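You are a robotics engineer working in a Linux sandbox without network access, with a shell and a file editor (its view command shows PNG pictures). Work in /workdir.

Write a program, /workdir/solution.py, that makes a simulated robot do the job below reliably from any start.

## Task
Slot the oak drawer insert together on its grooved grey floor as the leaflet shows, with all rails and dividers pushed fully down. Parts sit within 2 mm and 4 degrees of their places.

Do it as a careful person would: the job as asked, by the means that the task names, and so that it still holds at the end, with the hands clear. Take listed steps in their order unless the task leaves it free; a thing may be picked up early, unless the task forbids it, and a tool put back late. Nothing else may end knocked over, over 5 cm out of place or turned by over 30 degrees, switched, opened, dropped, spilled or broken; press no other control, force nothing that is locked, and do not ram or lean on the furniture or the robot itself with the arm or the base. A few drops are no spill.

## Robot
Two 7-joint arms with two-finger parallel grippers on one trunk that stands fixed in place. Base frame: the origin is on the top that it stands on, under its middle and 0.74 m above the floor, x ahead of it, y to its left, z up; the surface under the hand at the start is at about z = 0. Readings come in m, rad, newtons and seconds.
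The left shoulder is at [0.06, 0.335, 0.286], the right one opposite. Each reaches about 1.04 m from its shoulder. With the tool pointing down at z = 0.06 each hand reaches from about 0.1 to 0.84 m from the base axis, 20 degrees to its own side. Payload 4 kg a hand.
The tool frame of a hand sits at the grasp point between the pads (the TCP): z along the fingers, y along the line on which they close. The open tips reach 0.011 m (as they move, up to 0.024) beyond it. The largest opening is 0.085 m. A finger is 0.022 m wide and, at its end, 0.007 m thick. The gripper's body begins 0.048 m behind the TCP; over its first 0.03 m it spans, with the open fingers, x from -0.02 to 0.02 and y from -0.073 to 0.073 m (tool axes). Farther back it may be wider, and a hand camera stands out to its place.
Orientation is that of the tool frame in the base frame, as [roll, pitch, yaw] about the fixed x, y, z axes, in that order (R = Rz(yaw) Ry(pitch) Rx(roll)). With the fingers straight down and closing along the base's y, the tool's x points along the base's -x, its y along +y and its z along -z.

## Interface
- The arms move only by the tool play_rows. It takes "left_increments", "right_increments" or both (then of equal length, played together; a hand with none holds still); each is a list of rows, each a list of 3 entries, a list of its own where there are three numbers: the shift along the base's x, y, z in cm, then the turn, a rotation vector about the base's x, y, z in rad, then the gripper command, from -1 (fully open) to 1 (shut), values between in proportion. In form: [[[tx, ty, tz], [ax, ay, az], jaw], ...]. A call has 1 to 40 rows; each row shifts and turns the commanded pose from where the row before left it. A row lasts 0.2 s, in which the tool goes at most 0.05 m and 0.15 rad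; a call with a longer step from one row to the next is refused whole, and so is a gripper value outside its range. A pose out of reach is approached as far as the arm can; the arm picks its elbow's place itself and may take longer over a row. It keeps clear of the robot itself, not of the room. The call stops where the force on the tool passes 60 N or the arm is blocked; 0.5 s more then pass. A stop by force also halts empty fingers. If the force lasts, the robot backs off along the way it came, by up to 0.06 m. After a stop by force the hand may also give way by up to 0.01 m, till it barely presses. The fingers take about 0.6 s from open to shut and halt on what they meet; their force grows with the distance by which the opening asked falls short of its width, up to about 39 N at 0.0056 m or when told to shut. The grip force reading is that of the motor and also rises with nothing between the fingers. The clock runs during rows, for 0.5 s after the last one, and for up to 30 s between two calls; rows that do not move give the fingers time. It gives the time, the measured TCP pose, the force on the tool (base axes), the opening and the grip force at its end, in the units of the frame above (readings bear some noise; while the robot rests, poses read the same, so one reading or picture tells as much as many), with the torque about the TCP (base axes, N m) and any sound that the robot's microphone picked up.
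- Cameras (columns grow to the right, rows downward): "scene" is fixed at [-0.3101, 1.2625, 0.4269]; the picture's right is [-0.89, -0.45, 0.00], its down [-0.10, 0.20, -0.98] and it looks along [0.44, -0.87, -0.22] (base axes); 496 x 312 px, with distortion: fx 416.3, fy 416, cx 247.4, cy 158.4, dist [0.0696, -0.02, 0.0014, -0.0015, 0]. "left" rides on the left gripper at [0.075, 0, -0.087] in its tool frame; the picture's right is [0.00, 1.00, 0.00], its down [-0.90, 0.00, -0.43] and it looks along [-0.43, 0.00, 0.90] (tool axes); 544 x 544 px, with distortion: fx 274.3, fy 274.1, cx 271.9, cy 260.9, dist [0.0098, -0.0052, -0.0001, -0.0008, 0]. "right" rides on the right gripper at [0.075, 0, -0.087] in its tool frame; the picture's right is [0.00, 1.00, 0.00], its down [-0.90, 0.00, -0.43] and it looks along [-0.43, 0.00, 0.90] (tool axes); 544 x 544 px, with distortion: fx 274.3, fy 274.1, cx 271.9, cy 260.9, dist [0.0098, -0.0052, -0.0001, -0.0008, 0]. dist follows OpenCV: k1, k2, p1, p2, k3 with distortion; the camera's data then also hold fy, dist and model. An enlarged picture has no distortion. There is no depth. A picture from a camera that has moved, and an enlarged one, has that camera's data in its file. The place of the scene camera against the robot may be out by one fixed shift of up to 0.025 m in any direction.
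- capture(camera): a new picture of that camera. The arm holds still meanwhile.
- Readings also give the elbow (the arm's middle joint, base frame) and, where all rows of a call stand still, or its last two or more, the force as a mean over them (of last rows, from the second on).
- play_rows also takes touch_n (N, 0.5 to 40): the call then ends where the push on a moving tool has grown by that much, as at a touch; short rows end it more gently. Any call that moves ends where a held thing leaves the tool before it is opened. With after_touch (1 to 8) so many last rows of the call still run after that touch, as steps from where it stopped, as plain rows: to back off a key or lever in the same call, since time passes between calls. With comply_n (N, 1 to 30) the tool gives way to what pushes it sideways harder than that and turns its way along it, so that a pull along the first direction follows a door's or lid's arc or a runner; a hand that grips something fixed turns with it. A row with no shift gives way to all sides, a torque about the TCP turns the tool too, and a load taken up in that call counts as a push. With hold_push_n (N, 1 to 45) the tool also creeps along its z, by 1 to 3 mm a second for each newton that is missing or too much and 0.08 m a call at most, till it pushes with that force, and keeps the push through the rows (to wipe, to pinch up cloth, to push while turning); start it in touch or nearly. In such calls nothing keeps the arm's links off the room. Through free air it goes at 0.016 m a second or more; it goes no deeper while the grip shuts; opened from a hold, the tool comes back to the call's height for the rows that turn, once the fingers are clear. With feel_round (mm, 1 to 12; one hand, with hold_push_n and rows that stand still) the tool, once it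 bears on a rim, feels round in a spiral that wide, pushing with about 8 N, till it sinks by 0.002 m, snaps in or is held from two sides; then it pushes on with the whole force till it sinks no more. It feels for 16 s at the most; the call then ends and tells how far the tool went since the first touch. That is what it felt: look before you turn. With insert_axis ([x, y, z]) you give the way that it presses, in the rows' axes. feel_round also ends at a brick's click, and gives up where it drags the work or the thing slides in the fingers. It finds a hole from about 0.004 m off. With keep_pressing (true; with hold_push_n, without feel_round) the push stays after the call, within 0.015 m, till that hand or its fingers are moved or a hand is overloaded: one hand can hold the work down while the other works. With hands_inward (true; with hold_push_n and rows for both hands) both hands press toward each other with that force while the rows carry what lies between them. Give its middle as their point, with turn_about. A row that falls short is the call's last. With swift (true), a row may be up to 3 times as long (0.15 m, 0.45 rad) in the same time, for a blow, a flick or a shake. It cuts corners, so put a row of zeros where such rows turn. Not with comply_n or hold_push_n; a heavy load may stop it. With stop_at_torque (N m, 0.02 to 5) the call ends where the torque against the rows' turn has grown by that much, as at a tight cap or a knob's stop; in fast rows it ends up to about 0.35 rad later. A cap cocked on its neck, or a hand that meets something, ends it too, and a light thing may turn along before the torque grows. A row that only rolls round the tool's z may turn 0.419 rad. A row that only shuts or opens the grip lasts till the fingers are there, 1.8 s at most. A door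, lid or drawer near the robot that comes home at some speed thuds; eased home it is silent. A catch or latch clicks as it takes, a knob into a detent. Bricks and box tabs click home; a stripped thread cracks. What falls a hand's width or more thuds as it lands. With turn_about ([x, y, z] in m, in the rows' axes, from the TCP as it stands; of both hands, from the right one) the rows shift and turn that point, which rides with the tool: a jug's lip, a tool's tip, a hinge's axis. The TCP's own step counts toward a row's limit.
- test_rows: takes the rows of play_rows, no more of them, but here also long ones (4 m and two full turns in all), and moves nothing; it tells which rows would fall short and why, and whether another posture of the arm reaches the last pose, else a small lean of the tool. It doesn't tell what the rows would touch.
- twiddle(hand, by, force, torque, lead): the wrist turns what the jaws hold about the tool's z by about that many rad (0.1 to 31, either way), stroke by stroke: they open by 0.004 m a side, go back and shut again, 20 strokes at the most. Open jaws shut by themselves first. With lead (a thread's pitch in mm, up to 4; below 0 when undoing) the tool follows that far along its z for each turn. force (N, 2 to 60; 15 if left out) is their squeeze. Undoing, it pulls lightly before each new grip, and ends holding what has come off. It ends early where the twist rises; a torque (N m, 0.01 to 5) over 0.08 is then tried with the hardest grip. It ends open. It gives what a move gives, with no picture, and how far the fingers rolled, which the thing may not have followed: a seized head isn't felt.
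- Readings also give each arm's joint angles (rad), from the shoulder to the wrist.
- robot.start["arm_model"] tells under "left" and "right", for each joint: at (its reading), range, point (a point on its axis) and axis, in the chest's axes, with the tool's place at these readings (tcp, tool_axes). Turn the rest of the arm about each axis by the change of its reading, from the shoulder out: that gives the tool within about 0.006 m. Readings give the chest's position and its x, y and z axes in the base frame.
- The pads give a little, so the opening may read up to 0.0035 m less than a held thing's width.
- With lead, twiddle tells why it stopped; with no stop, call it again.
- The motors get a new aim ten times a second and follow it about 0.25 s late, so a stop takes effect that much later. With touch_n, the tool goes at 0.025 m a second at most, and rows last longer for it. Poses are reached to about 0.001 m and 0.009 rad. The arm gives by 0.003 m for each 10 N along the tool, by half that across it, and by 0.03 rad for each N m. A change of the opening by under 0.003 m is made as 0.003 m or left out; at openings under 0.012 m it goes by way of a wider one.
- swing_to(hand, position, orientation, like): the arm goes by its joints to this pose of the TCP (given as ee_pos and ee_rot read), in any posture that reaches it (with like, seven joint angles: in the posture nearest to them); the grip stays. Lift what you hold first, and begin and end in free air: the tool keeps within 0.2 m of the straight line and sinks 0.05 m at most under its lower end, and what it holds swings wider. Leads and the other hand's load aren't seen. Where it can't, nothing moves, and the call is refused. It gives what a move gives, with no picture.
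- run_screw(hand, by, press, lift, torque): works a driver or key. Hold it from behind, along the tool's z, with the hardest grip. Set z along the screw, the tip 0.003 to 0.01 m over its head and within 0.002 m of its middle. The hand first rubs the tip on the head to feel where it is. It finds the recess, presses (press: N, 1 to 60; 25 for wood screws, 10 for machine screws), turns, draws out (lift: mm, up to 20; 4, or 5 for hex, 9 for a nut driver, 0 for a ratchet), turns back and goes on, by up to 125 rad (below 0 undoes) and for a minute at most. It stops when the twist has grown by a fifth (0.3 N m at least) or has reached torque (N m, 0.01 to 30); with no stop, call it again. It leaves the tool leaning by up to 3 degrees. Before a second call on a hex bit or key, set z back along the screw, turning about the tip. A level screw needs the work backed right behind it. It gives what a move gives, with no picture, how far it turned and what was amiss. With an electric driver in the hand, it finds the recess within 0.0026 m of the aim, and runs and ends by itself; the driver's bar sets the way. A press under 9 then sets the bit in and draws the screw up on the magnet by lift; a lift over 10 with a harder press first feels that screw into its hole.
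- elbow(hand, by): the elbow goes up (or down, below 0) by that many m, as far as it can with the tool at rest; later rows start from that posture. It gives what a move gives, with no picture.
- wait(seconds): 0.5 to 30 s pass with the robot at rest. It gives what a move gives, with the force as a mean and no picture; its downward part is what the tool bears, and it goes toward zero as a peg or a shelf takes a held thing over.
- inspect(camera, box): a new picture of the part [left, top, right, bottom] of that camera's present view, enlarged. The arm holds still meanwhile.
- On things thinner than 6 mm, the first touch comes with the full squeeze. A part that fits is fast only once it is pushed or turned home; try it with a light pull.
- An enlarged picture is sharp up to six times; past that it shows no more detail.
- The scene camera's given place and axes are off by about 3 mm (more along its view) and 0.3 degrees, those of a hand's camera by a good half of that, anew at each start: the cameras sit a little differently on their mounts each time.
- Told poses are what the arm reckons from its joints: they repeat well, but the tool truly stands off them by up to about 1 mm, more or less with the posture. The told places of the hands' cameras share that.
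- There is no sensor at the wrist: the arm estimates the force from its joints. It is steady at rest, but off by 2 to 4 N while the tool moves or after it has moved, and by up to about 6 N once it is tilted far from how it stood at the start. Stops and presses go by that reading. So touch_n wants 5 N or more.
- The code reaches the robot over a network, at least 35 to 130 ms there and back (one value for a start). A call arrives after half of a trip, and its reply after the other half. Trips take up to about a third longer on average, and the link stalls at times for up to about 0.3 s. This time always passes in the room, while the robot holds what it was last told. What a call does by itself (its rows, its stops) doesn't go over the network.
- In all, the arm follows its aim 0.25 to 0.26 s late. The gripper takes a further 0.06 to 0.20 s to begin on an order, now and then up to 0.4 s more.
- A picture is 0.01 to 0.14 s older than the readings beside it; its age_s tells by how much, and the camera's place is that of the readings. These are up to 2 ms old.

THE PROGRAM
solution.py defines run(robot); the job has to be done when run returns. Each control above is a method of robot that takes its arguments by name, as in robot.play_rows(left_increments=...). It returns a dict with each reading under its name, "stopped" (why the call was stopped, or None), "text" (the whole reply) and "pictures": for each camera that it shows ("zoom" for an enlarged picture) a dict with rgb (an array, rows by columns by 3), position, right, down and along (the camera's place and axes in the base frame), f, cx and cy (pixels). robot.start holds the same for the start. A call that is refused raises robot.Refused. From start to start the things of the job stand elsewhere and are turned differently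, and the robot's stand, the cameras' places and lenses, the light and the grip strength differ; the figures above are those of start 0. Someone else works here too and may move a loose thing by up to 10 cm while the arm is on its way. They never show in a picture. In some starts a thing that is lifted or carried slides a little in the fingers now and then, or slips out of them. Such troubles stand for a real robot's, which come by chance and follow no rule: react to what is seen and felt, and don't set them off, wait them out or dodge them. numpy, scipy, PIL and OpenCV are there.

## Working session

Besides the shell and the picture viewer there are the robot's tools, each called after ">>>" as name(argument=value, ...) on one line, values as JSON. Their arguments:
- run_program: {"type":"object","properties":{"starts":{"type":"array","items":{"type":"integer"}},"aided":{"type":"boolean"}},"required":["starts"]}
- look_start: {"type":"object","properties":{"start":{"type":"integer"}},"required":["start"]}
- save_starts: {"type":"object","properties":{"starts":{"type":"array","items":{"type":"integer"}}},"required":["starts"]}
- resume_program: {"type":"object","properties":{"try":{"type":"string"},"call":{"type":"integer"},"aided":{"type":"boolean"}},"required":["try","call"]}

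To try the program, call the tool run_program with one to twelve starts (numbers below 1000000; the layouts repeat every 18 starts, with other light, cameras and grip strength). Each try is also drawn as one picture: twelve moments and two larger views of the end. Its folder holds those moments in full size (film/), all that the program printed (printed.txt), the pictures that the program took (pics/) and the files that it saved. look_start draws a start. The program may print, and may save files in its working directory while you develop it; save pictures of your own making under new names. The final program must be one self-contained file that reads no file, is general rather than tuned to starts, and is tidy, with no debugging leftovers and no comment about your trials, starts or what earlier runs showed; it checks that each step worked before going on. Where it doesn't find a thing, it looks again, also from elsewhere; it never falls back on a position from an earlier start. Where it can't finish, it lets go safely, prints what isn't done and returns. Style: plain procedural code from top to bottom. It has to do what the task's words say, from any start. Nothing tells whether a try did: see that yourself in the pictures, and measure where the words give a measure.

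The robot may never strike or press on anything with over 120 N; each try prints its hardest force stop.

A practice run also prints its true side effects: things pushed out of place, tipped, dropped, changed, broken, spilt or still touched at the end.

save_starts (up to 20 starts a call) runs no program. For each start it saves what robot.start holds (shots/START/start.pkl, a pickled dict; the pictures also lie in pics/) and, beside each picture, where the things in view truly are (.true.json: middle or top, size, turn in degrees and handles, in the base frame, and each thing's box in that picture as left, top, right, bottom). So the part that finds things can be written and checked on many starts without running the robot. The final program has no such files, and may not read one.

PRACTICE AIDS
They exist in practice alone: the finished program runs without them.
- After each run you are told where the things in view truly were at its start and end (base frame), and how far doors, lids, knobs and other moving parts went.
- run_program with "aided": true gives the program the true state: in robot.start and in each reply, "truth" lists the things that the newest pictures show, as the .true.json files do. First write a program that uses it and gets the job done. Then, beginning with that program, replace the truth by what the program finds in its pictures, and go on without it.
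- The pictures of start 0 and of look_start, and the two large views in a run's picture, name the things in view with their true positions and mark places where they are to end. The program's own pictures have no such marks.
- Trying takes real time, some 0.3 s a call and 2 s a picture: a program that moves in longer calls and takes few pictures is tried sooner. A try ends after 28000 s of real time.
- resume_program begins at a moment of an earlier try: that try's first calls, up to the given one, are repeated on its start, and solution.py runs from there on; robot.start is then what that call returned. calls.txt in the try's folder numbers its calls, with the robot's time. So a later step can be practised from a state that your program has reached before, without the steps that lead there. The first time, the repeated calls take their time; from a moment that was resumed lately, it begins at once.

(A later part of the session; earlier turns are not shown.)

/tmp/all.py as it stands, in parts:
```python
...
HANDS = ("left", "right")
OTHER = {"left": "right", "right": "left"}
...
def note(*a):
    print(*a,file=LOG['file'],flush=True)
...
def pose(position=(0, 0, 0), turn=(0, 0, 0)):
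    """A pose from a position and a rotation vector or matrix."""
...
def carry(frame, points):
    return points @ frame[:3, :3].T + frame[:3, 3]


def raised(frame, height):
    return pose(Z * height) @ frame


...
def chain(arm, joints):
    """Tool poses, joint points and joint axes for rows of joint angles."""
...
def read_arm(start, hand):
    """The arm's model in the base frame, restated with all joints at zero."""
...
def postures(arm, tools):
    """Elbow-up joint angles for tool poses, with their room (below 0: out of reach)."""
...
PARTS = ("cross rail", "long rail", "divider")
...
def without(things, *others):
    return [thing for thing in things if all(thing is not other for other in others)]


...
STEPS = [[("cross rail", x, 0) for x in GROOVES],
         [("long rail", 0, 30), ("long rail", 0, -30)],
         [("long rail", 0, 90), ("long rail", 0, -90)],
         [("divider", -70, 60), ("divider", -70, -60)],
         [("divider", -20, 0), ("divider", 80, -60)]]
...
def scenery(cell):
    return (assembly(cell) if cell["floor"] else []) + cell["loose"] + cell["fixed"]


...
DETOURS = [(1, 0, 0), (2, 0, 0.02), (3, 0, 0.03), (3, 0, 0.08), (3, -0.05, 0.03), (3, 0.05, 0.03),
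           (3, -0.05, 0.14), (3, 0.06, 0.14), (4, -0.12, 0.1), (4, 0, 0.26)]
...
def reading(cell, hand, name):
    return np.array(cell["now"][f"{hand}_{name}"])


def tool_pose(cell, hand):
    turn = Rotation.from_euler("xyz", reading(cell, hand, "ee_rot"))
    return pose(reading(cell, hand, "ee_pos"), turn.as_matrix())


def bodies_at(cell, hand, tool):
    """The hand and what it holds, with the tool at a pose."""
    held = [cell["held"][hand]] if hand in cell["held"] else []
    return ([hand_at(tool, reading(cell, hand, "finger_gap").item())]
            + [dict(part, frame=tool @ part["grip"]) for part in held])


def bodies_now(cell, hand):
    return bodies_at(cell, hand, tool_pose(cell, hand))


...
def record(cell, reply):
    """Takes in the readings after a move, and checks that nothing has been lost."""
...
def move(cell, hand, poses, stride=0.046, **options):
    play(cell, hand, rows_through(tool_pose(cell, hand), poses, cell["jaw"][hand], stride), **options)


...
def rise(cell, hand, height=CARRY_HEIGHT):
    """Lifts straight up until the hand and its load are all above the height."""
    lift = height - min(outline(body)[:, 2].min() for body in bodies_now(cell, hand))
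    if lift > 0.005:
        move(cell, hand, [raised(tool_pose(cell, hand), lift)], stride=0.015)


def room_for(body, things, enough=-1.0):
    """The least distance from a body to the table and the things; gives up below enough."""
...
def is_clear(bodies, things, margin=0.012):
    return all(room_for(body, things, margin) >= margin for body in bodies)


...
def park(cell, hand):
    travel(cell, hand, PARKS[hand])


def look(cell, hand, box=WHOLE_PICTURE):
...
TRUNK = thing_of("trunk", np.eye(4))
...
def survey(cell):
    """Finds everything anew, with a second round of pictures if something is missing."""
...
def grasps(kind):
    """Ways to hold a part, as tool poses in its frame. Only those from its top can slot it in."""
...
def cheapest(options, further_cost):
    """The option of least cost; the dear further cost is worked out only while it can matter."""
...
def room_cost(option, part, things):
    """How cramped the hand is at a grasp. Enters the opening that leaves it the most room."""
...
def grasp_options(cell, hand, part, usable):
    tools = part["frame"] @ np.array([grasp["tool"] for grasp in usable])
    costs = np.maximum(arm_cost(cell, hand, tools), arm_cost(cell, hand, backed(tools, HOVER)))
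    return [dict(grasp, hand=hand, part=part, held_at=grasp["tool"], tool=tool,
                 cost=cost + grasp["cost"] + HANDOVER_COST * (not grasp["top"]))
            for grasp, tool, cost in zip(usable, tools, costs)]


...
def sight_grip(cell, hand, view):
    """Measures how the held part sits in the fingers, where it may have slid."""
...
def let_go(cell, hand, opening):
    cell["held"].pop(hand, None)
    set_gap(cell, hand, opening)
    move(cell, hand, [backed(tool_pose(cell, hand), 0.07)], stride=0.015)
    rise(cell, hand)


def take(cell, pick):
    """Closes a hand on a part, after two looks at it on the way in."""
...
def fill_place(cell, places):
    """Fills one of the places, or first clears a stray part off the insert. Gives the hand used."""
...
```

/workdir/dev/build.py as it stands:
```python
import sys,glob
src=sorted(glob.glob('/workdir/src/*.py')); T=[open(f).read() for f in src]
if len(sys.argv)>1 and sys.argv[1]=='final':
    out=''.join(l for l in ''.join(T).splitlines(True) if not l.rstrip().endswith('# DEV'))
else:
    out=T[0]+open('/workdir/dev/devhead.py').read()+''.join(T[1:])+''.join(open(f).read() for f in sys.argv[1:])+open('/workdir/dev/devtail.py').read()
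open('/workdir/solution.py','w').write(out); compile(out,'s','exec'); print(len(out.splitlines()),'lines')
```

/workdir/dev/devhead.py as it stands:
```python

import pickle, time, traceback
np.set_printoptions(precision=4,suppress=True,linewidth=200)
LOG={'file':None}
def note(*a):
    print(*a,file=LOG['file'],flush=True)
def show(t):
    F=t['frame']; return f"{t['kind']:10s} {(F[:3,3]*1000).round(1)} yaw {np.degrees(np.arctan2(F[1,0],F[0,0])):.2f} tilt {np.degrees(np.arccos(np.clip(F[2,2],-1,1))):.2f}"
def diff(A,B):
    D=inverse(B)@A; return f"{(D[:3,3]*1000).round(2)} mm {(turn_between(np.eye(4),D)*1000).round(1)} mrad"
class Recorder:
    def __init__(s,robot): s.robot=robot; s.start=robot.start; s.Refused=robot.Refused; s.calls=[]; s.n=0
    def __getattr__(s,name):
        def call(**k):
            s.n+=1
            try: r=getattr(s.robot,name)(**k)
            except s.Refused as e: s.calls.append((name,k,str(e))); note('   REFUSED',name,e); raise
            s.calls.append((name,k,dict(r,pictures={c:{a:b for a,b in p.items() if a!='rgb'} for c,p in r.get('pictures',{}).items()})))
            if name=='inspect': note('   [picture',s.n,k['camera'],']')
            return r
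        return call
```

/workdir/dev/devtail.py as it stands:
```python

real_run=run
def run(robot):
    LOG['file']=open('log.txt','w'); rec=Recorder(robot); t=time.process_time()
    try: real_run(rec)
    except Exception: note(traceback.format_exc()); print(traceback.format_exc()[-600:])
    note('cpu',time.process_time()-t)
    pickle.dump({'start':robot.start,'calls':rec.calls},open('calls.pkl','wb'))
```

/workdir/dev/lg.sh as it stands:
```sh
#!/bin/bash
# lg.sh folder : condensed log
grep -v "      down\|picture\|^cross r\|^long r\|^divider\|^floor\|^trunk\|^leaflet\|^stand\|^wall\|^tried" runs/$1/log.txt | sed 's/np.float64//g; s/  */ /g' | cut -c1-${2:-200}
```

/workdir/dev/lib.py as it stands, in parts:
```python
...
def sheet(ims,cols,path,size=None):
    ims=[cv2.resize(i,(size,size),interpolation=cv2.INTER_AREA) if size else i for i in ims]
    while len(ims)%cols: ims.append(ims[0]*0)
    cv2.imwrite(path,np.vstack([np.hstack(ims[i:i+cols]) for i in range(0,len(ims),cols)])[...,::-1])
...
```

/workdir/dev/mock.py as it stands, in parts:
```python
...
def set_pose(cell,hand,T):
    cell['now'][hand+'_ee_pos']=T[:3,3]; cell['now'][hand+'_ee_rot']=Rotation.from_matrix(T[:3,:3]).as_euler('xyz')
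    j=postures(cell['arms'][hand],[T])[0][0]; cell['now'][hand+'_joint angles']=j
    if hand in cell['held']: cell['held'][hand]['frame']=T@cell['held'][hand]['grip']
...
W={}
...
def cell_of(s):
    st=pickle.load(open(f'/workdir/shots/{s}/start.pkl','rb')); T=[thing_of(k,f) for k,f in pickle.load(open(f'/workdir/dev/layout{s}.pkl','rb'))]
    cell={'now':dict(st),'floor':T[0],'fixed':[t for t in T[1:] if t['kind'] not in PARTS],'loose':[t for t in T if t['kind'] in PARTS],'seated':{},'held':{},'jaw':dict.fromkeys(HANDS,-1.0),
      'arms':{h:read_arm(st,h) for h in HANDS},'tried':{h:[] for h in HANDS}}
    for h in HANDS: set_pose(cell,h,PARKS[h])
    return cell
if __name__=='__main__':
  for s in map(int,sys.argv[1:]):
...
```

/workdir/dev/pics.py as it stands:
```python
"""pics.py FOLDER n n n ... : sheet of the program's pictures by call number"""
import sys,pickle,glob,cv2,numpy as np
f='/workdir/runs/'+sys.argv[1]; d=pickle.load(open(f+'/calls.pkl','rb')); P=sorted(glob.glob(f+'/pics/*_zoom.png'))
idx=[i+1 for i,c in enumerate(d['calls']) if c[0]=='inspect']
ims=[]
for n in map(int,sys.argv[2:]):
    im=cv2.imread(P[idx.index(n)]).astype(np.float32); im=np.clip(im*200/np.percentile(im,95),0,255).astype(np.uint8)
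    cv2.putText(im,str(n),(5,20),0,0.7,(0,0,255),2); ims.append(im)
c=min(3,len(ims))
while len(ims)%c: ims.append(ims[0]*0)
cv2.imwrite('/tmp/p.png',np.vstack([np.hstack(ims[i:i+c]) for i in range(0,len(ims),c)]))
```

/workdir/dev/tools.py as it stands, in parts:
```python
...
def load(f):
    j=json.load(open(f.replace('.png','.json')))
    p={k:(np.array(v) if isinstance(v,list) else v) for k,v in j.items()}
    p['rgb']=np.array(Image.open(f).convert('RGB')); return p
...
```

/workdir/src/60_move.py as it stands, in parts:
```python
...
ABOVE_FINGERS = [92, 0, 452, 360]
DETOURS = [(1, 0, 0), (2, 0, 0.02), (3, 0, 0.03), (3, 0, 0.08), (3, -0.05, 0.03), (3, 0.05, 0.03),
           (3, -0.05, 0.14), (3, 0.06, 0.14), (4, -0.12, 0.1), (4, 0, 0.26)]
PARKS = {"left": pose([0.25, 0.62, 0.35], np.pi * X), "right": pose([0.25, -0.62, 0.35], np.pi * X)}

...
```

```bash
cd /workdir && cat > /tmp/dbg.py <<'EOF'
import sys; sys.argv=['x']
src=open('/workdir/dev/mock.py').read().replace("if __name__=='__main__':","if 0:")
exec(src)
oroute=route
def route(cell,hand,goal):
    r=oroute(cell,hand,goal)
    if r is None:
        arm, start = cell["arms"][hand], tool_pose(cell, hand)
        present, final = reading(cell, hand, "joint angles"), postures(arm, [goal])[0][0]
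        print(start[:3,3],goal[:3,3],present,final)
        things = scenery(cell) + bodies_now(cell, OTHER[hand])
        for legs, ahead, up in DETOURS:
            tools = chain(arm, np.linspace(present, final, legs + 1)[1:])[0]
            tools[:, 2, 3] = np.linspace(start[2, 3], goal[2, 3], legs + 1)[1:]
            tools[:-1, :3, 3] += [ahead, 0, up]; tools[-1] = goal
            joints, room = postures(arm, tools); out=[]
            for a,b in zip([present,*joints],joints):
                T=chain(arm,np.linspace(a,b,30))[0]
                w=min((room_for(bd,[t]),t['kind'],bd['kind'],k) for k,tl in enumerate(T) for bd in bodies_at(cell,hand,tl) for t in things)
                out.append((round(w[0],3),)+w[1:])
            print(legs,ahead,up,room,out)
    return r
for s in (6,13):
    cell=cell_of(s); W['t']=[]
    try:
        for k in range(3): fill_place(cell,[p for p in STEPS[0] if p not in cell['seated']])
    except RuntimeError as e: print(e)
EOF
python3 /tmp/dbg.py | sed 's/np.float64//g'
```

```text
[ 0.506 -0.146  0.153] [0.194 0.176 0.151] [ 0.389  0.559  0.     1.62  -0.     0.959 -0.403] [ 1.31   0.647  0.     1.464 -0.     1.031 -0.445]
1 0 0 [0.881] [((-0.009), 'stand', 'cross rail', 3)]
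2 0 0.02 [0.897 0.881] [((-0.01), 'stand', 'cross rail', 5), (0.05, 'stand', 'cross rail', 0)]
3 0 0.03 [0.913 0.936 0.881] [((-0.007), 'stand', 'cross rail', 7), ((0.048), 'leaflet', 'cross rail', 0), (0.05, 'trunk', 'cross rail', 25)]
3 0 0.08 [0.841 0.82  0.881] [((-0.004), 'stand', 'cross rail', 7), (0.05, 'leaflet', 'cross rail', 0), (0.05, 'trunk', 'cross rail', 25)]
3 -0.05 0.03 [0.855 0.894 0.881] [((-0.002), 'stand', 'cross rail', 6), (0.05, 'stand', 'cross rail', 0), (0.05, 'trunk', 'cross rail', 22)]
3 0.05 0.03 [0.909 0.904 0.881] [((-0.018), 'stand', 'cross rail', 10), ((0.005), 'leaflet', 'cross rail', 0), (0.05, 'stand', 'cross rail', 0)]
3 -0.05 0.14 [0.717 0.685 0.881] [((0.001), 'stand', 'cross rail', 5), (0.05, 'stand', 'cross rail', 0), (0.05, 'trunk', 'cross rail', 23)]
3 0.06 0.14 [0.588 0.587 0.881] [((-0.013), 'stand', 'cross rail', 8), ((0.049), 'leaflet', 'cross rail', 0), (0.05, 'leaflet', 'hand', 0)]
4 -0.12 0.1 [0.812 0.865 0.824 0.881] [((0.009), 'stand', 'cross rail', 4), ((0.199), 'cross rack', 'cross rail', 29), ((0.045), 'trunk', 'cross rail', 29), ((0.045), 'trunk', 'cross rail', 0)]
4 0 0.26 [0.29  0.273 0.254 0.881] [((-0.002), 'stand', 'cross rail', 6), ((0.359), 'cross rack', 'cross rail', 29), ((0.358), 'cross rack', 'cross rail', 29), (0.05, 'trunk', 'cross rail', 25)]
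no way right
[ 0.445 -0.203  0.153] [0.306 0.192 0.151] [ 0.321  0.416  0.     1.879  0.01   0.85  -0.303] [ 1.129  0.763  0.     1.233  0.     1.146 -1.234]
1 0 0 [0.883] [((-0.041), 'stand', 'cross rail', 6)]
2 0 0.02 [0.892 0.883] [((-0.038), 'stand', 'cross rail', 12), ((-0.012), 'stand', 'cross rail', 0)]
3 0 0.03 [0.873 0.925 0.883] [((-0.034), 'stand', 'cross rail', 16), ((-0.023), 'stand', 'cross rail', 0), ((0.018), 'leaflet', 'cross rail', 0)]
3 0 0.08 [0.877 0.79  0.883] [((-0.026), 'stand', 'cross rail', 14), ((-0.001), 'leaflet', 'cross rail', 0), ((0.042), 'leaflet', 'cross rail', 0)]
3 -0.05 0.03 [0.768 0.912 0.883] [((-0.018), 'stand', 'cross rail', 11), ((0.018), 'leaflet', 'cross rail', 0), (0.05, 'leaflet', 'cross rail', 0)]
3 0.05 0.03 [0.942 0.858 0.883] [((-0.066), 'stand', 'cross rail', 29), ((-0.066), 'stand', 'cross rail', 0), ((-0.023), 'stand', 'cross rail', 0)]
3 -0.05 0.14 [0.745 0.669 0.883] [((-0.011), 'stand', 'cross rail', 9), (0.05, 'leaflet', 'cross rail', 0), (0.05, 'leaflet', 'cross rail', 0)]
3 0.06 0.14 [0.628 0.537 0.883] [((-0.043), 'stand', 'cross rail', 17), ((-0.02), 'stand', 'cross rail', 2), ((0.018), 'leaflet', 'cross rail', 0)]
4 -0.12 0.1 [0.677 0.858 0.81  0.883] [((0.002), 'stand', 'cross rail', 8), (0.05, 'leaflet', 'cross rail', 0), (0.05, 'stand', 'cross rail', 0), (0.05, 'stand', 'cross rail', 6)]
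4 0 0.26 [0.342 0.279 0.188 0.883] [((-0.014), 'stand', 'cross rail', 11), ((0.359), 'cross rack', 'cross rail', 29), ((0.358), 'cross rack', 'cross rail', 29), (0.05, 'leaflet', 'cross rail', 8)]
no way right
```

```bash
cd /workdir && python3 - <<'EOF'
p='src/60_move.py'; s=open(p).read()
a=s.index('DETOURS = ['); b=s.index('PARKS = {')
s=s[:a]+'''# A detour halts at these shares of the direct way, shifted by one of the offsets.
DETOURS = [((), (0, 0, 0))] + list(itertools.product(
    [(0.5,), (0.3, 0.7), (0, 0.33, 0.67, 1)],
    [(0, 0, 0.02), (-0.06, 0, 0.02), (0.05, 0, 0.03), (0, 0, 0.1), (-0.12, 0, 0.08), (0, 0, 0.22)]))
'''+s[b:]
a=s.index('    for legs, ahead, up in DETOURS:'); b=s.index('        joints, room = postures(arm, tools)\n        if room.min()')
s=s[:a]+'''    for halts, offset in DETOURS:
        shares = np.array([*halts, 1])
        tools = chain(arm, present + np.outer(shares, final - present))[0]
        tools[:, 2, 3] = start[2, 3] + shares * (goal[2, 3] - start[2, 3])
        tools[:, :3, 3] += offset
        tools[-1] = goal
'''+s[b:]
open(p,'w').write(s)
EOF
(python3 dev/mock.py 0 1 2 3 4 5 6 7 8 > /tmp/m1.txt 2>&1 &  python3 dev/mock.py 9 10 11 12 13 14 15 16 17 > /tmp/m2.txt 2>&1; wait); cat /tmp/m1.txt /tmp/m2.txt | grep "start\|FAIL"
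python3 - <<'EOF'
import pickle,numpy as np
np.set_printoptions(precision=4,suppress=True)
for s in (3,2):
    L=pickle.load(open(f'/workdir/dev/layout{s}.pkl','rb'))
    print([(k,f[:3,3].round(3).tolist()) for k,f in L])
EOF
```

```text
start 0 [ 0 16 11] 3s
start 1 [ 0 20  4] 3s
start 2 [ 0 23  7  1] 3s
start 3 [ 0 19  7] 2s
start 4 [ 0 21  7] 3s
start 5 [ 0 18 11] 2s
start 6 [ 0 19  6  0  0  1] 3s
start 7 [ 0 20  9  1] 2s
start 8 [ 0 18  8  1] 3s
start 9 [ 0 18  7] 2s
start 10 [ 0 20  4  1] 3s
start 11 [ 0 18 14] 3s
start 12 [ 0 23  6] 2s
start 13 [ 0 20  5  1  0  1] 3s
start 14 [ 0 17 17] 2s
start 15 [ 0 20 12] 3s
start 16 [ 0 13 13  3] 2s
   FAIL no way left ['l:top x103 d20 l0 m7 c1.9']
start 17 [0 7 7] 2s
[('floor', [0.384, 0.121, 0.006]), ('cross rail', [0.437, -0.171, 0.034]), ('cross rail', [0.441, -0.22, 0.034]), ('cross rail', [0.445, -0.27, 0.033]), ('long rail', [0.348, 0.348, 0.032]), ('long rail', [0.425, 0.471, 0.032]), ('long rail', [0.425, 0.421, 0.032]), ('long rail', [0.425, 0.521, 0.032]), ('divider', [0.199, 0.017, 0.023]), ('divider', [0.208, -0.084, 0.023]), ('divider', [0.245, -0.275, 0.032]), ('divider', [0.453, -0.342, 0.032]), ('trunk', [0.0, 0.0, 0.0]), ('cross rack', [0.398, -0.249, 0.0]), ('long rack', [0.425, 0.446, 0.0]), ('leaflet', [0.534, 0.101, 0.005]), ('stand', [0.534, 0.101, 0.005]), ('wall', [0.534, 0.101, 0.005])]
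[('floor', [0.329, 0.167, 0.006]), ('cross rail', [0.46, -0.145, 0.034]), ('cross rail', [0.46, -0.195, 0.034]), ('cross rail', [0.459, -0.245, 0.033]), ('long rail', [0.365, 0.33, 0.023]), ('long rail', [0.392, 0.603, 0.011]), ('long rail', [0.358, 0.389, 0.032]), ('long rail', [0.366, 0.489, 0.032]), ('divider', [0.23, -0.011, 0.023]), ('divider', [0.299, -0.193, 0.032]), ('divider', [0.446, -0.356, 0.007]), ('divider', [0.502, -0.284, 0.032]), ('trunk', [0.0, 0.0, 0.0]), ('cross rack', [0.414, -0.219, 0.0]), ('long rack', [0.364, 0.464, 0.0]), ('leaflet', [0.529, 0.106, 0.006]), ('stand', [0.529, 0.106, 0.006]), ('wall', [0.529, 0.106, 0.006])]
```

```bash
cd /workdir && cat > dev/exS.py <<'EOF'

def run(robot):
    cell = {"robot": robot, "now": dict(robot.start), "floor": None, "fixed": [TRUNK], "loose": [],
            "seated": {}, "held": {}, "surveys": 0, "jaw": dict.fromkeys(HANDS, -1.0),
            "arms": {hand: read_arm(robot.start, hand) for hand in HANDS},
            "mounts": {hand: np.eye(4) for hand in HANDS}, "tried": {hand: [] for hand in HANDS}}
    for hand in HANDS:
        rise(cell, hand, 0.36)
    survey(cell)
    park(cell, "right")
    hand = "left"
    rails = [p for p in cell["loose"] if p["kind"] == "long rail"]
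    lying = [p for p in rails if p["frame"][2, 2] < 0.5]
    def idle(n):
        record(cell, robot.wait(seconds=n)); note("   waited", reading(cell, hand, "finger_gap"), cell["now"]["time"])
        sight_grip(cell, hand, look(cell, hand))
    for trial in range(4):
        if lying:
            part = lying[0]; usable = [g for g in grasps("long rail") if g["width"] > 0.04 and (part["frame"] @ g["tool"])[2, 2] < -0.9]
        else:
            part = rails[trial]; depth = (0.004, 0.005, 0.004, 0.005)[trial]
            usable = [g for g in grasps("long rail") if g["top"] and g["depth"] == depth and g["tool"][2, 2] < -0.9]
        things = without(scenery(cell), part)
        pick = cheapest(grasp_options(cell, hand, part, usable), lambda o: room_cost(o, part, things))
        try:
            take(cell, pick)
            home = tool_pose(cell, hand)
            if lying:
                move(cell, hand, [raised(home, 0.04)], stride=0.015); idle(1); idle(10)
                axis = part["frame"][:3, 0]
                for a in (0.4, -0.4, 0.7, -0.7):
                    up = raised(home, 0.06); up[:3, :3] = cv2.Rodrigues(axis * a)[0] @ up[:3, :3]
                    if is_clear(bodies_at(cell, hand, up), scenery(cell), 0.005):
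                        move(cell, hand, [up], stride=0.015); idle(4)
                move(cell, hand, [raised(home, 0.06)], stride=0.015)
            else:
                move(cell, hand, [raised(home, 0.06)], stride=0.013); idle(1); idle(10)
                for k in range(2):
                    move(cell, hand, [raised(home, 0.06) @ pose([0.04, 0, 0], 0.2 * Z), raised(home, 0.06) @ pose([-0.04, 0, 0], -0.2 * Z), raised(home, 0.06)]); idle(2)
            move(cell, hand, [raised(home, 0.01), raised(home, 0.0005)], stride=0.01)
            let_go(cell, hand, pick["opening"])
            cell["loose"].append(part)
        except RuntimeError as e:
            note("!!", e, cell["now"]["time"])
            rise(cell, hand)
            if lying:
                survey(cell); park(cell, "right")
                lying = [p for p in cell["loose"] if p["kind"] == "long rail" and p["frame"][2, 2] < 0.5]
EOF
python3 dev/build.py dev/exS.py
```

```text
1569 lines
```

>>> run_program(starts=[3,6,11,16], aided=true)

```text
start 3: the program ran to its end; ended at 255 s after 117 calls; force stops 0; side effects: none; picture: runs/012_start3/film.png
truly, at the start (base frame, m): grooved insert floor middle [0.385, 0.121, 0.006], turned -90.0 degrees; cross rail middle [0.437, -0.171, 0.034], turned 5.0 degrees; cross rail middle [0.441, -0.221, 0.034], turned 5.0 degrees; cross rail middle [0.445, -0.271, 0.034], turned 5.0 degrees; long rail middle [0.425, 0.52, 0.032], turned 0.0 degrees; long rail middle [0.425, 0.47, 0.032], turned 0.0 degrees; long rail middle [0.425, 0.42, 0.032], turned 0.0 degrees; long rail middle [0.348, 0.347, 0.032], turned -5.0 degrees; short dark divider middle [0.199, 0.016, 0.023], turned -58.0 degrees; short dark divider middle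 [0.209, -0.084, 0.023], turned 44.0 degrees; short dark divider middle [0.245, -0.275, 0.032], turned -169.0 degrees; short dark divider middle [0.454, -0.342, 0.032], turned 82.0 degrees; cross rail board middle [0.399, -0.249, 0.009], turned -85.0 degrees; small carcass door middle [0.779, -0.061, 0.191], turned to 0.0 degrees (shut 0.0, open 100.0); drawer insert leaflet middle [0.631, 0.098, 0.133], turned -91.0 degrees; long rail board middle [0.425, 0.445, 0.009], turned -90.0 degrees
truly, at the end (base frame, m): grooved insert floor middle [0.385, 0.121, 0.006], turned -90.0 degrees; cross rail middle [0.437, -0.171, 0.034], turned 5.0 degrees; cross rail middle [0.441, -0.221, 0.034], turned 5.0 degrees; cross rail middle [0.445, -0.271, 0.034], turned 5.0 degrees; long rail middle [0.425, 0.521, 0.032], turned 0.0 degrees; long rail middle [0.425, 0.47, 0.032], turned 0.0 degrees; long rail middle [0.425, 0.42, 0.032], turned 0.0 degrees; long rail middle [0.345, 0.309, 0.006], turned -1.0 degrees; short dark divider middle [0.199, 0.016, 0.023], turned -58.0 degrees; short dark divider middle [0.209, -0.084, 0.023], turned 44.0 degrees; short dark divider middle [0.245, -0.275, 0.032], turned -169.0 degrees; short dark divider middle [0.454, -0.342, 0.032], turned 82.0 degrees; long rail board middle [0.425, 0.445, 0.009], turned -90.0 degrees
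truly, parts that move: small carcass door turns from 0 (shut) to 100 (open) degrees: 0 at the start, 0 to 0 on the way, 0 at the end; front right foot stem slides from 0 (shut) to 10 (open) mm: -0 at the start, -0 to -0 on the way, -0 at the end; front right foot turns from 0 (shut) to 720 (open) degrees: -0 at the start, -0 to -0 on the way, -0 at the end

start 6: the program ran to its end; ended at 226 s after 98 calls; force stops 0; side effects: none; picture: runs/012_start6/film.png
truly, at the start (base frame, m): grooved insert floor middle [0.288, 0.094, 0.006], turned 140.0 degrees; cross rail middle [0.505, -0.146, 0.034], turned -1.0 degrees; cross rail middle [0.504, -0.196, 0.034], turned -1.0 degrees; cross rail middle [0.504, -0.246, 0.034], turned -1.0 degrees; long rail middle [0.402, 0.527, 0.032], turned 2.0 degrees; long rail middle [0.404, 0.477, 0.032], turned 2.0 degrees; long rail middle [0.405, 0.427, 0.032], turned 2.0 degrees; long rail middle [0.407, 0.378, 0.032], turned 2.0 degrees; short dark divider middle [0.21, -0.126, 0.023], turned 164.0 degrees; short dark divider middle [0.271, -0.202, 0.023], turned 82.0 degrees; short dark divider middle [0.511, -0.303, 0.032], turned 81.0 degrees; short dark divider middle [0.418, -0.323, 0.032], turned -71.0 degrees; drawer insert leaflet middle [0.625, 0.115, 0.133], turned -90.0 degrees; cross rail board middle [0.459, -0.22, 0.009], turned -91.0 degrees; long rail board middle [0.405, 0.452, 0.009], turned -88.0 degrees; small carcass door middle [0.779, -0.061, 0.191], turned to 0.0 degrees (shut 0.0, open 100.0)
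truly, at the end (base frame, m): grooved insert floor middle [0.288, 0.094, 0.006], turned 140.0 degrees; cross rail middle [0.505, -0.146, 0.034], turned -1.0 degrees; cross rail middle [0.504, -0.196, 0.034], turned -1.0 degrees; cross rail middle [0.504, -0.246, 0.034], turned -1.0 degrees; long rail middle [0.399, 0.561, 0.014], turned 2.0 degrees; long rail middle [0.403, 0.471, 0.032], turned 2.0 degrees; long rail middle [0.406, 0.428, 0.032], turned 2.0 degrees; long rail middle [0.408, 0.377, 0.032], turned 3.0 degrees; short dark divider middle [0.21, -0.126, 0.023], turned 164.0 degrees; short dark divider middle [0.271, -0.202, 0.023], turned 82.0 degrees; short dark divider middle [0.511, -0.303, 0.032], turned 81.0 degrees; short dark divider middle [0.418, -0.323, 0.032], turned -71.0 degrees; long rail board middle [0.405, 0.452, 0.009], turned -88.0 degrees
truly, parts that move: small carcass door turns from 0 (shut) to 100 (open) degrees: 0 at the start, 0 to 0 on the way, 0 at the end; front left foot turns from 0 (shut) to 720 (open) degrees: -0 at the start, -0 to -0 on the way, -0 at the end; front right foot turns from 0 (shut) to 720 (open) degrees: -0 at the start, -0 to -0 on the way, -0 at the end

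start 11: the program ran to its end; ended at 399 s after 154 calls; force stops 0; side effects: none; picture: runs/012_start11/film.png
truly, at the start (base frame, m): grooved insert floor middle [0.335, 0.065, 0.006], turned -89.0 degrees; cross rail middle [0.407, -0.215, 0.034], turned 6.0 degrees; cross rail middle [0.413, -0.265, 0.034], turned 6.0 degrees; cross rail middle [0.418, -0.315, 0.034], turned 6.0 degrees; long rail middle [0.464, 0.55, 0.012], turned -17.0 degrees; long rail middle [0.393, 0.428, 0.032], turned 2.0 degrees; long rail middle [0.394, 0.378, 0.032], turned 2.0 degrees; long rail middle [0.316, 0.299, 0.032], turned 168.0 degrees; short dark divider middle [0.269, -0.118, 0.023], turned 152.0 degrees; short dark divider middle [0.143, -0.038, 0.023], turned -100.0 degrees; short dark divider middle [0.372, -0.379, 0.032], turned 83.0 degrees; short dark divider middle [0.221, -0.375, 0.032], turned 35.0 degrees; cross rail board middle [0.37, -0.294, 0.009], turned -84.0 degrees; small carcass door middle [0.729, -0.111, 0.191], turned to 0.0 degrees (shut 0.0, open 100.0); drawer insert leaflet middle [0.575, 0.065, 0.133], turned -90.0 degrees; long rail board middle [0.393, 0.403, 0.009], turned -88.0 degrees
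truly, at the end (base frame, m): grooved insert floor middle [0.335, 0.065, 0.006], turned -89.0 degrees; cross rail middle [0.407, -0.215, 0.034], turned 6.0 degrees; cross rail middle [0.413, -0.265, 0.034], turned 6.0 degrees; cross rail middle [0.418, -0.315, 0.034], turned 6.0 degrees; long rail middle [0.463, 0.546, 0.012], turned -16.0 degrees; long rail middle [0.393, 0.428, 0.032], turned 2.0 degrees; long rail middle [0.394, 0.378, 0.032], turned 2.0 degrees; long rail middle [0.316, 0.299, 0.032], turned 168.0 degrees; short dark divider middle [0.269, -0.118, 0.023], turned 152.0 degrees; short dark divider middle [0.143, -0.038, 0.023], turned -100.0 degrees; short dark divider middle [0.372, -0.379, 0.032], turned 83.0 degrees; short dark divider middle [0.221, -0.375, 0.032], turned 35.0 degrees; long rail board middle [0.393, 0.403, 0.009], turned -88.0 degrees
truly, parts that move: small carcass door turns from 0 (shut) to 100 (open) degrees: 0 at the start, 0 to 0 on the way, 0 at the end; front right foot turns from 0 (shut) to 720 (open) degrees: -0 at the start, -0 to -0 on the way, -0 at the end; front left foot turns from 0 (shut) to 720 (open) degrees: -0 at the start, -0 to -0 on the way, -0 at the end

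start 16: the program ran to its end; ended at 355 s after 148 calls; force stops 0; side effects: none; picture: runs/012_start16/film.png
truly, at the start (base frame, m): grooved insert floor middle [0.327, 0.111, 0.006], turned -96.0 degrees; cross rail middle [0.447, -0.219, 0.034], turned 11.0 degrees; cross rail middle [0.456, -0.268, 0.034], turned 11.0 degrees; cross rail middle [0.466, -0.317, 0.034], turned 11.0 degrees; long rail middle [0.437, 0.553, 0.011], turned -166.0 degrees; long rail middle [0.386, 0.428, 0.032], turned 1.0 degrees; long rail middle [0.387, 0.378, 0.032], turned 1.0 degrees; long rail middle [0.388, 0.328, 0.032], turned 1.0 degrees; short dark divider middle [0.136, -0.21, 0.023], turned 6.0 degrees; short dark divider middle [0.209, -0.054, 0.023], turned -62.0 degrees; short dark divider middle [0.527, -0.385, 0.032], turned -72.0 degrees; short dark divider middle [0.385, -0.387, 0.032], turned 36.0 degrees; small carcass door middle [0.729, -0.111, 0.191], turned to 0.0 degrees (shut 0.0, open 100.0); drawer insert leaflet middle [0.576, 0.063, 0.133], turned -88.0 degrees; long rail board middle [0.387, 0.403, 0.009], turned -89.0 degrees; front left foot stem middle [0.79, 0.04, 0.402], slid to -0.0 (shut 0.0, open 0.01)
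truly, at the end (base frame, m): grooved insert floor middle [0.327, 0.111, 0.006], turned -96.0 degrees; cross rail middle [0.447, -0.219, 0.034], turned 11.0 degrees; cross rail middle [0.456, -0.268, 0.034], turned 11.0 degrees; cross rail middle [0.466, -0.317, 0.034], turned 11.0 degrees; long rail middle [0.436, 0.553, 0.011], turned -167.0 degrees; long rail middle [0.386, 0.428, 0.032], turned 1.0 degrees; long rail middle [0.387, 0.378, 0.032], turned 1.0 degrees; long rail middle [0.388, 0.328, 0.032], turned 1.0 degrees; short dark divider middle [0.136, -0.21, 0.023], turned 6.0 degrees; short dark divider middle [0.209, -0.054, 0.023], turned -62.0 degrees; short dark divider middle [0.527, -0.385, 0.032], turned -72.0 degrees; short dark divider middle [0.385, -0.387, 0.032], turned 36.0 degrees; long rail board middle [0.387, 0.403, 0.009], turned -89.0 degrees
truly, parts that move: small carcass door turns from 0 (shut) to 100 (open) degrees: 0 at the start, 0 to 0 on the way, 0 at the end; front left foot stem slides from 0 (shut) to 10 (open) mm: -0 at the start, -0 to -0 on the way, -0 at the end; front left foot turns from 0 (shut) to 720 (open) degrees: -0 at the start, -0 to -0 on the way, -0 at the end; front right foot stem slides from 0 (shut) to 10 (open) mm: -0 at the start, -0 to -0 on the way, -0 at the end
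```

```bash
cd /workdir; for s in 3 6 11 16; do echo "#### $s"; dev/lg.sh 012_start$s 130 | grep -v "travel\|^ sight\|at grasp"; done
```

```text
#### 3
== take left long rail [347.8 348.5 32.3] yaw -4.66 tilt 0.07 cost 1.86 at [0.007 0. 0.0425] way [ 0. 0. -1.] depth 0.004 opening 
 closed 0.0118 22.5 [-1. -1.4 3.3]
 waited 0.011 116.6
 grip [-0.06 1.98 -0.4 ] mm [-0.3 16. 0.7] mrad [0.71 0.37]
 waited 0.011 128.1
 grip [-0. 0.02 -0.11] mm [-0. 1.7 -0.2] mrad [0.71 0.37]
 waited 0.011 132.7
 grip [-0.26 -0.01 -0.69] mm [-0.1 8.6 0. ] mrad [0.71 0.37]
 waited 0.011 138.1
 grip [-0.13 0.16 -0.25] mm [-0.2 2. 0.6] mrad [0.7 0.37]
== take left long rail [425.1 421. 32.3] yaw -0.03 tilt 0.25 cost 1.03 at [0.007 0. 0.0415] way [ 0. 0. -1.] depth 0.005 opening 0
 closed 0.0122 22.8 [-0.5 -0.5 1.6]
 waited 0.0122 156.3
 grip [ 0.3 1.33 -0.07] mm [-0.1 1.5 0.2] mrad [0.79 0.38]
 waited 0.0122 166.9
 grip [-0.04 0.05 -0.09] mm [0. 2. 0.3] mrad [0.78 0.38]
 waited 0.0122 171.5
 grip [-0.5 0.22 0.12] mm [0. 1.6 0.3] mrad [0.79 0.38]
 waited 0.0122 176.1
 grip [ 0.24 0.11 -0.34] mm [ 0. -0.4 -0.2] mrad [0.8 0.38]
== take left long rail [425.2 471. 32.4] yaw -0.03 tilt 0.02 cost 1.63 at [0.007 0. 0.0425] way [ 0. 0. -1.] depth 0.004 opening 0
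 closed 0.0122 23.2 [-2.1 -0.8 1.2]
 waited 0.0122 193.5
 grip [-0.6 1.31 0.35] mm [-0.1 2.5 -1.3] mrad [0.79 0.38]
 waited 0.0122 204.1
 grip [0.05 0.05 0.04] mm [0. 1.8 0.3] mrad [0.8 0.38]
 waited 0.0122 208.7
 grip [ 0.3 -0.11 -0.16] mm [0. 1.9 1.1] mrad [0.81 0.38]
 waited 0.0122 213.3
 grip [0.12 0.24 0.23] mm [-0. 2.1 0.3] mrad [0.81 0.4 ]
== take left long rail [425.2 521.1 32.4] yaw -0.02 tilt 0.06 cost 1.03 at [0.007 0. 0.0415] way [ 0. 0. -1.] depth 0.005 opening 
 closed 0.0122 23.2 [-0.9 -1.2 0.2]
 waited 0.0122 230.5
 grip [0.54 1.35 0.08] mm [-0.1 0.7 1. ] mrad [0.73 0.38]
 waited 0.0122 241.2
 grip [ 0.08 0.03 -0.08] mm [0. 1.6 0.1] mrad [0.72 0.38]
 waited 0.0122 245.7
 grip [-0.06 0.06 -0.18] mm [ 0. -0.7 -0.4] mrad [0.75 0.38]
 waited 0.0122 250.3
 grip [-0.11 0.01 0. ] mm [ 0. 0.9 -0.3] mrad [0.75 0.38]
cpu 37.869961196999995
#### 6
== take left long rail [405.9 428.5 31.8] yaw 2.06 tilt 0.13 cost 1.64 at [0.007 0. 0.0425] way [ 0. 0. -1.] depth 0.004 opening 0
 closed 0.012 34.3 [ 1.4 1.6 -0.8]
 waited 0.012 117.3
 grip [ 0.03 0.7 -0.46] mm [-0.2 1.4 0.7] mrad [0.71 0.38]
 waited 0.012 128.1
 grip [-0.13 0.08 -0.16] mm [-0.1 0.3 0.3] mrad [0.73 0.38]
 waited 0.012 132.9
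 grip [-0.14 -0.13 0.04] mm [-0.1 1.2 0.2] mrad [0.75 0.38]
 waited 0.012 137.6
 grip [ 0.3 -0.01 -0.14] mm [-0.1 1.1 -0.8] mrad [0.73 0.38]
== take left long rail [407.7 378.5 31.7] yaw 2.06 tilt 0.09 cost 1.06 at [0.007 0. 0.0415] way [ 0. 0. -1.] depth 0.005 opening 0
 closed 0.012 34.8 [ 1.6 1.4 -0.8]
 waited 0.012 156.3
 grip [-0.04 0.73 -0.7 ] mm [-0.1 1.3 -0.4] mrad [0.75 0.38]
 waited 0.012 167.0
 grip [-0.07 0.1 -0.11] mm [-0.1 1.2 -0.5] mrad [0.74 0.38]
 waited 0.012 171.8
 grip [-0.69 -0.05 -0.18] mm [-0.1 0.9 0. ] mrad [0.74 0.38]
 waited 0.012 176.5
 grip [ 0.07 0.16 -0.03] mm [-0.1 1.3 1.1] mrad [0.73 0.38]
== take left long rail [404. 478.4 32. ] yaw 2.05 tilt 0.06 cost 1.63 at [0.007 0. 0.0425] way [ 0. 0. -1.] depth 0.004 opening 0.
 closed 0.012 34.4 [1.8 0. 0.1]
 stopped stopped in row 5 (left hand): the held thing left the tool; the commanded pose is now the measured one
!! a long rail slipped out of the fingers 193.7
== take left long rail [402.3 528.4 31.9] yaw 2.06 tilt 0.09 cost 1.03 at [0.007 0. 0.0415] way [ 0. 0. -1.] depth 0.005 opening 0
 closed 0.012 34.4 [ 0. 0.8 -0.4]
 waited 0.012 207.3
 grip [-0.21 0.63 -0.75] mm [-0.1 6.7 1. ] mrad [0.69 0.38]
 waited 0.012 218.8
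 grip [ 0.01 0.02 -0.24] mm [-0.4 5.5 -0.7] mrad [0.68 0.38]
 waited 0.012 224.3
 grip [-0.36 0.16 -0.35] mm [-0. -0.7 -0. ] mrad [0.71 0.38]
 stopped stopped in row 6 (left hand): the held thing left the tool; the commanded pose is now the measured one
!! a long rail slipped out of the fingers 226.0
cpu 34.879006188000005
#### 11
== take left long rail [464.8 549.7 11.7] yaw -17.28 tilt 94.43 cost 3.18 at [ 0.007 -0.0176 0. ] way [0. 1. 0.] depth 0.0095 open
 closed 0.0448 24.0 [-0.9 0.4 -0.5]
 waited 0.0448 120.1
 grip [-0. 0.2 -0.4] mm [-0. -0.9 -5.1] mrad [0.78 0.38]
 waited 0.0448 130.8
 grip [0.03 0.17 0.01] mm [-0. -0.2 -1.5] mrad [0.79 0.38]
 waited 0.0448 136.7
 grip [-0.24 -0.7 0.1 ] mm [-0. 1. 4.6] mrad [0.8 0.38]
 waited 0.0448 143.1
 grip [-0.45 -0.05 -0.16] mm [0.1 0.5 2.1] mrad [0.86 0.38]
 waited 0.0448 150.0
 grip [-0.23 -0.08 0.26] mm [-0. -0.5 -2.4] mrad [0.87 0.39]
 waited 0.0448 157.2
 grip [ 0.13 -0. -0.06] mm [ 0.1 0.8 -3.1] mrad [0.82 0.39]
== take left long rail [464.8 549.7 11.7] yaw -17.28 tilt 94.43 cost 3.18 at [ 0.007 -0.0176 0. ] way [0. 1. 0.] depth 0.0095 open
 closed 0.0452 24.5 [-0.2 -0.1 0.5]
 stopped stopped in row 3 (left hand): the held thing left the tool; the commanded pose is now the measured one
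!! a long rail slipped out of the fingers 184.6
== take left long rail [462.5 546.6 11.9] yaw -16.56 tilt 94.86 cost 3.34 at [ 0.0018 -0.0197 0. ] way [0.2474 0.9689 0. ] depth 0
 closed 0.0448 23.5 [-0.8 0.5 1.2]
 waited 0.0448 288.6
 grip [-0.08 0.52 -0.84] mm [0.2 0.8 0.9] mrad [0.81 0.44]
 waited 0.0448 299.2
 grip [0.02 0.02 0. ] mm [ 0.1 -0.1 -0.2] mrad [0.81 0.44]
 waited 0.0448 305.1
 grip [ 0.02 -0.45 0.43] mm [0.1 1.5 1.8] mrad [0.83 0.43]
 waited 0.0448 311.5
 grip [-0.11 0.25 -0.12] mm [ 0.2 -1.5 3.9] mrad [0.87 0.44]
 waited 0.0448 318.4
 grip [ 0.35 -0.25 -0.46] mm [-0.1 -0.8 -2.6] mrad [0.85 0.45]
 waited 0.0448 325.9
 grip [-0.13 0.46 0.53] mm [ 0.2 -0.2 3.5] mrad [0.76 0.44]
== take left long rail [462.5 546.6 11.9] yaw -16.56 tilt 94.86 cost 3.34 at [ 0.0018 -0.0197 0. ] way [0.2474 0.9689 0. ] depth 0
 closed 0.0448 24.0 [-0.8 1.6 0.3]
 waited 0.0448 354.0
 grip [ 0.41 -0.01 -0.44] mm [ 0.3 -1.2 -2.3] mrad [0.86 0.39]
 waited 0.0448 364.7
 grip [ 0.1 0.14 -0.1 ] mm [ 0.2 0.2 -0.2] mrad [0.86 0.39]
 waited 0.0448 370.5
 grip [-0.46 -0.62 0.21] mm [0.3 1.9 3.8] mrad [0.87 0.39]
 waited 0.0448 376.9
 grip [-0.33 0.39 0.13] mm [0.3 0.1 2.6] mrad [0.89 0.4 ]
 waited 0.0448 383.8
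 grip [ 0.41 -0.54 -0.27] mm [ 0.2 -0.9 -3.6] mrad [0.89 0.38]
 waited 0.0448 391.2
 grip [-0.14 1.12 0.37] mm [ 0.2 -0.2 3. ] mrad [0.84 0.41]
cpu 65.78708617
#### 16
== take left long rail [438. 553.3 11.2] yaw -166.23 tilt 95.45 cost 3.04 at [0.007 0.0176 0. ] way [ 0. -1. 0.] depth 0.0095 open
 closed 0.0452 37.1 [ 0.2 0.7 -0.7]
 waited 0.0452 115.2
 grip [-0.08 -0.23 0.11] mm [-0. 2. 4.] mrad [0.76 0.38]
 waited 0.0452 125.9
 grip [-0.17 0.02 -0.16] mm [-0. 1.4 3.1] mrad [0.79 0.39]
 waited 0.0452 131.7
 grip [ 0.3 0.59 -0.35] mm [-0.1 2.5 -4.3] mrad [0.84 0.38]
 waited 0.0452 138.2
 grip [-0.06 -0.1 0.2 ] mm [-0.1 -1.8 -2.9] mrad [0.82 0.38]
 waited 0.0452 145.0
 grip [-0.11 0.19 -0.22] mm [-0.1 1.6 0.9] mrad [0.81 0.39]
 waited 0.0452 152.2
 grip [ 0.13 -0.5 -0.08] mm [-0.1 -1.7 -0.5] mrad [0.85 0.38]
== take left long rail [438. 553.3 11.2] yaw -166.23 tilt 95.45 cost 3.07 at [0.007 0.0176 0. ] way [ 0. -1. 0.] depth 0.0095 open
 closed 0.0447 38.0 [-0.5 2.6 -0.8]
 waited 0.0447 180.3
 grip [-0.18 -0.15 0.31] mm [-0. 1.8 -1.6] mrad [0.77 0.39]
 waited 0.0447 191.0
 grip [-0.07 -0.09 0.04] mm [-0. 0.4 0. ] mrad [0.77 0.39]
 waited 0.0447 196.8
 grip [0.41 0.68 0.35] mm [ 0. -1.3 6.1] mrad [0.83 0.38]
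 waited 0.0447 203.3
 grip [ 0.03 -0.42 -0.07] mm [-0. -1.3 0.4] mrad [0.78 0.39]
 waited 0.0447 210.3
 grip [ 0.05 0.55 -0.11] mm [-0. -0.1 2.7] mrad [0.79 0.39]
 waited 0.0447 217.5
 grip [ 0.13 -0.57 -0.03] mm [ 0. 0.6 -2. ] mrad [0.85 0.39]
== take left long rail [438. 553.3 11.2] yaw -166.23 tilt 95.45 cost 3.28 at [0.0018 0.0197 0. ] way [ 0.2474 -0.9689 0. ] depth 0
 closed 0.0447 37.9 [ 0.3 0.4 -0.6]
 waited 0.0447 244.7
 grip [ 0.27 0.56 -0.28] mm [-0.3 1.4 7.1] mrad [0.79 0.38]
 waited 0.0447 255.4
 grip [-0.01 0.03 -0.06] mm [-0.3 0.6 0.9] mrad [0.79 0.38]
 waited 0.0447 261.2
 grip [-0.43 0.21 0.11] mm [-0.4 -0.8 -0.5] mrad [0.88 0.37]
 waited 0.0447 267.7
 grip [ 0.29 -0.46 -0.03] mm [-0.3 -0.7 1.5] mrad [0.84 0.38]
 waited 0.0447 274.5
 grip [-0.12 0.72 0.17] mm [-0.2 -1.1 -1.6] mrad [0.82 0.37]
 waited 0.0447 281.8
 grip [ 0.43 -0.54 -0.29] mm [-0.1 -0.2 1.7] mrad [0.87 0.38]
== take left long rail [438. 553.3 11.2] yaw -166.23 tilt 95.45 cost 3.48 at [0.0018 0.0197 0. ] way [ 0.2474 -0.9689 0. ] depth 0
 closed 0.0452 38.2 [-0.2 -0.1 0.1]
 waited 0.0452 310.3
 grip [ 0.58 -0.1 0.55] mm [-0.1 -0.7 1.3] mrad [0.78 0.46]
 waited 0.0452 320.9
 grip [-0.02 -0.05 0.02] mm [-0.1 -0.1 0.7] mrad [0.78 0.46]
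 waited 0.0452 326.9
 grip [-0.15 0.14 0.12] mm [-0.2 0.6 -0.5] mrad [0.86 0.46]
 waited 0.0452 333.4
 grip [-0.05 -0.18 -0.33] mm [-0.1 -0.3 2.3] mrad [0.77 0.44]
 waited 0.0452 340.2
 grip [-0.2 0.44 0.02] mm [-0.2 0.7 -0.9] mrad [0.78 0.46]
 waited 0.0452 347.5
 grip [ 0.34 -0.83 -0.27] mm [-0.1 -1.2 0.1] mrad [0.82 0.45]
cpu 38.526303008
```

```bash
cd /workdir
python3 - <<'EOF'
import re,glob,numpy as np
np.set_printoptions(precision=2,suppress=True)
S=[];cur=[]
for f in glob.glob('/workdir/runs/010_*/log.txt'):
    for l in open(f):
        if l.startswith('      down'):
            v=[float(x) for x in re.findall(r'-?\d+\.?\d*',l)]; cur.append(v)
        elif cur: S.append(np.array(cur)); cur=[]
A=np.concatenate([s[2:-3] for s in S if len(s)>6]);B=np.concatenate([s[3:-2] for s in S if len(s)>6])
for k,n in ((0,'x'),(1,'y'),(3,'rx'),(4,'ry'),(5,'rz')): print(n,A[:,k].std().round(2),np.corrcoef(A[:,k],B[:,k])[0,1].round(2),np.percentile(abs(A[:,k]),[50,90,99]))
print('lag free',np.percentile(A[:,6],[50,90,99,100]))
EOF
cat > /tmp/dbg.py <<'EOF'
import sys; sys.argv=['x']
src=open('/workdir/dev/mock.py').read().replace("if __name__=='__main__':","if 0:")
exec(src)
ims=[]
for s in (10,17,15,5):
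    cell=cell_of(s); im=np.full((600,900,3),255,np.uint8)
    for t in scenery(cell):
        if t['kind'] in('wall','stand'): continue
        e=t['shape']['fine']; h=e['along']*e['length'][:,None]/2
        a=carry(t['frame'],e['point']-h); b=carry(t['frame'],e['point']+h)
        for p,q in zip(a,b): cv2.line(im,(int(480-p[1]*700),int(560-p[0]*700)),(int(480-q[1]*700),int(560-q[0]*700)),(200,0,0) if t['kind'] in PARTS else (150,150,150),1)
    ims.append(im)
sheet(ims,2,'/tmp/p.png')
EOF
python3 /tmp/dbg.py
```

```text
x 2.18 0.94 [0.3  2.51 9.63]
y 0.36 -0.36 [0.23 0.6  1.  ]
rx 3.33 -0.32 [2.1  5.7  7.86]
ry 3.38 -0.39 [2.   5.8  8.95]
rz 3.55 -0.3 [2.8  5.72 7.25]
lag free [0.4  1.   1.46 2.2 ]
```

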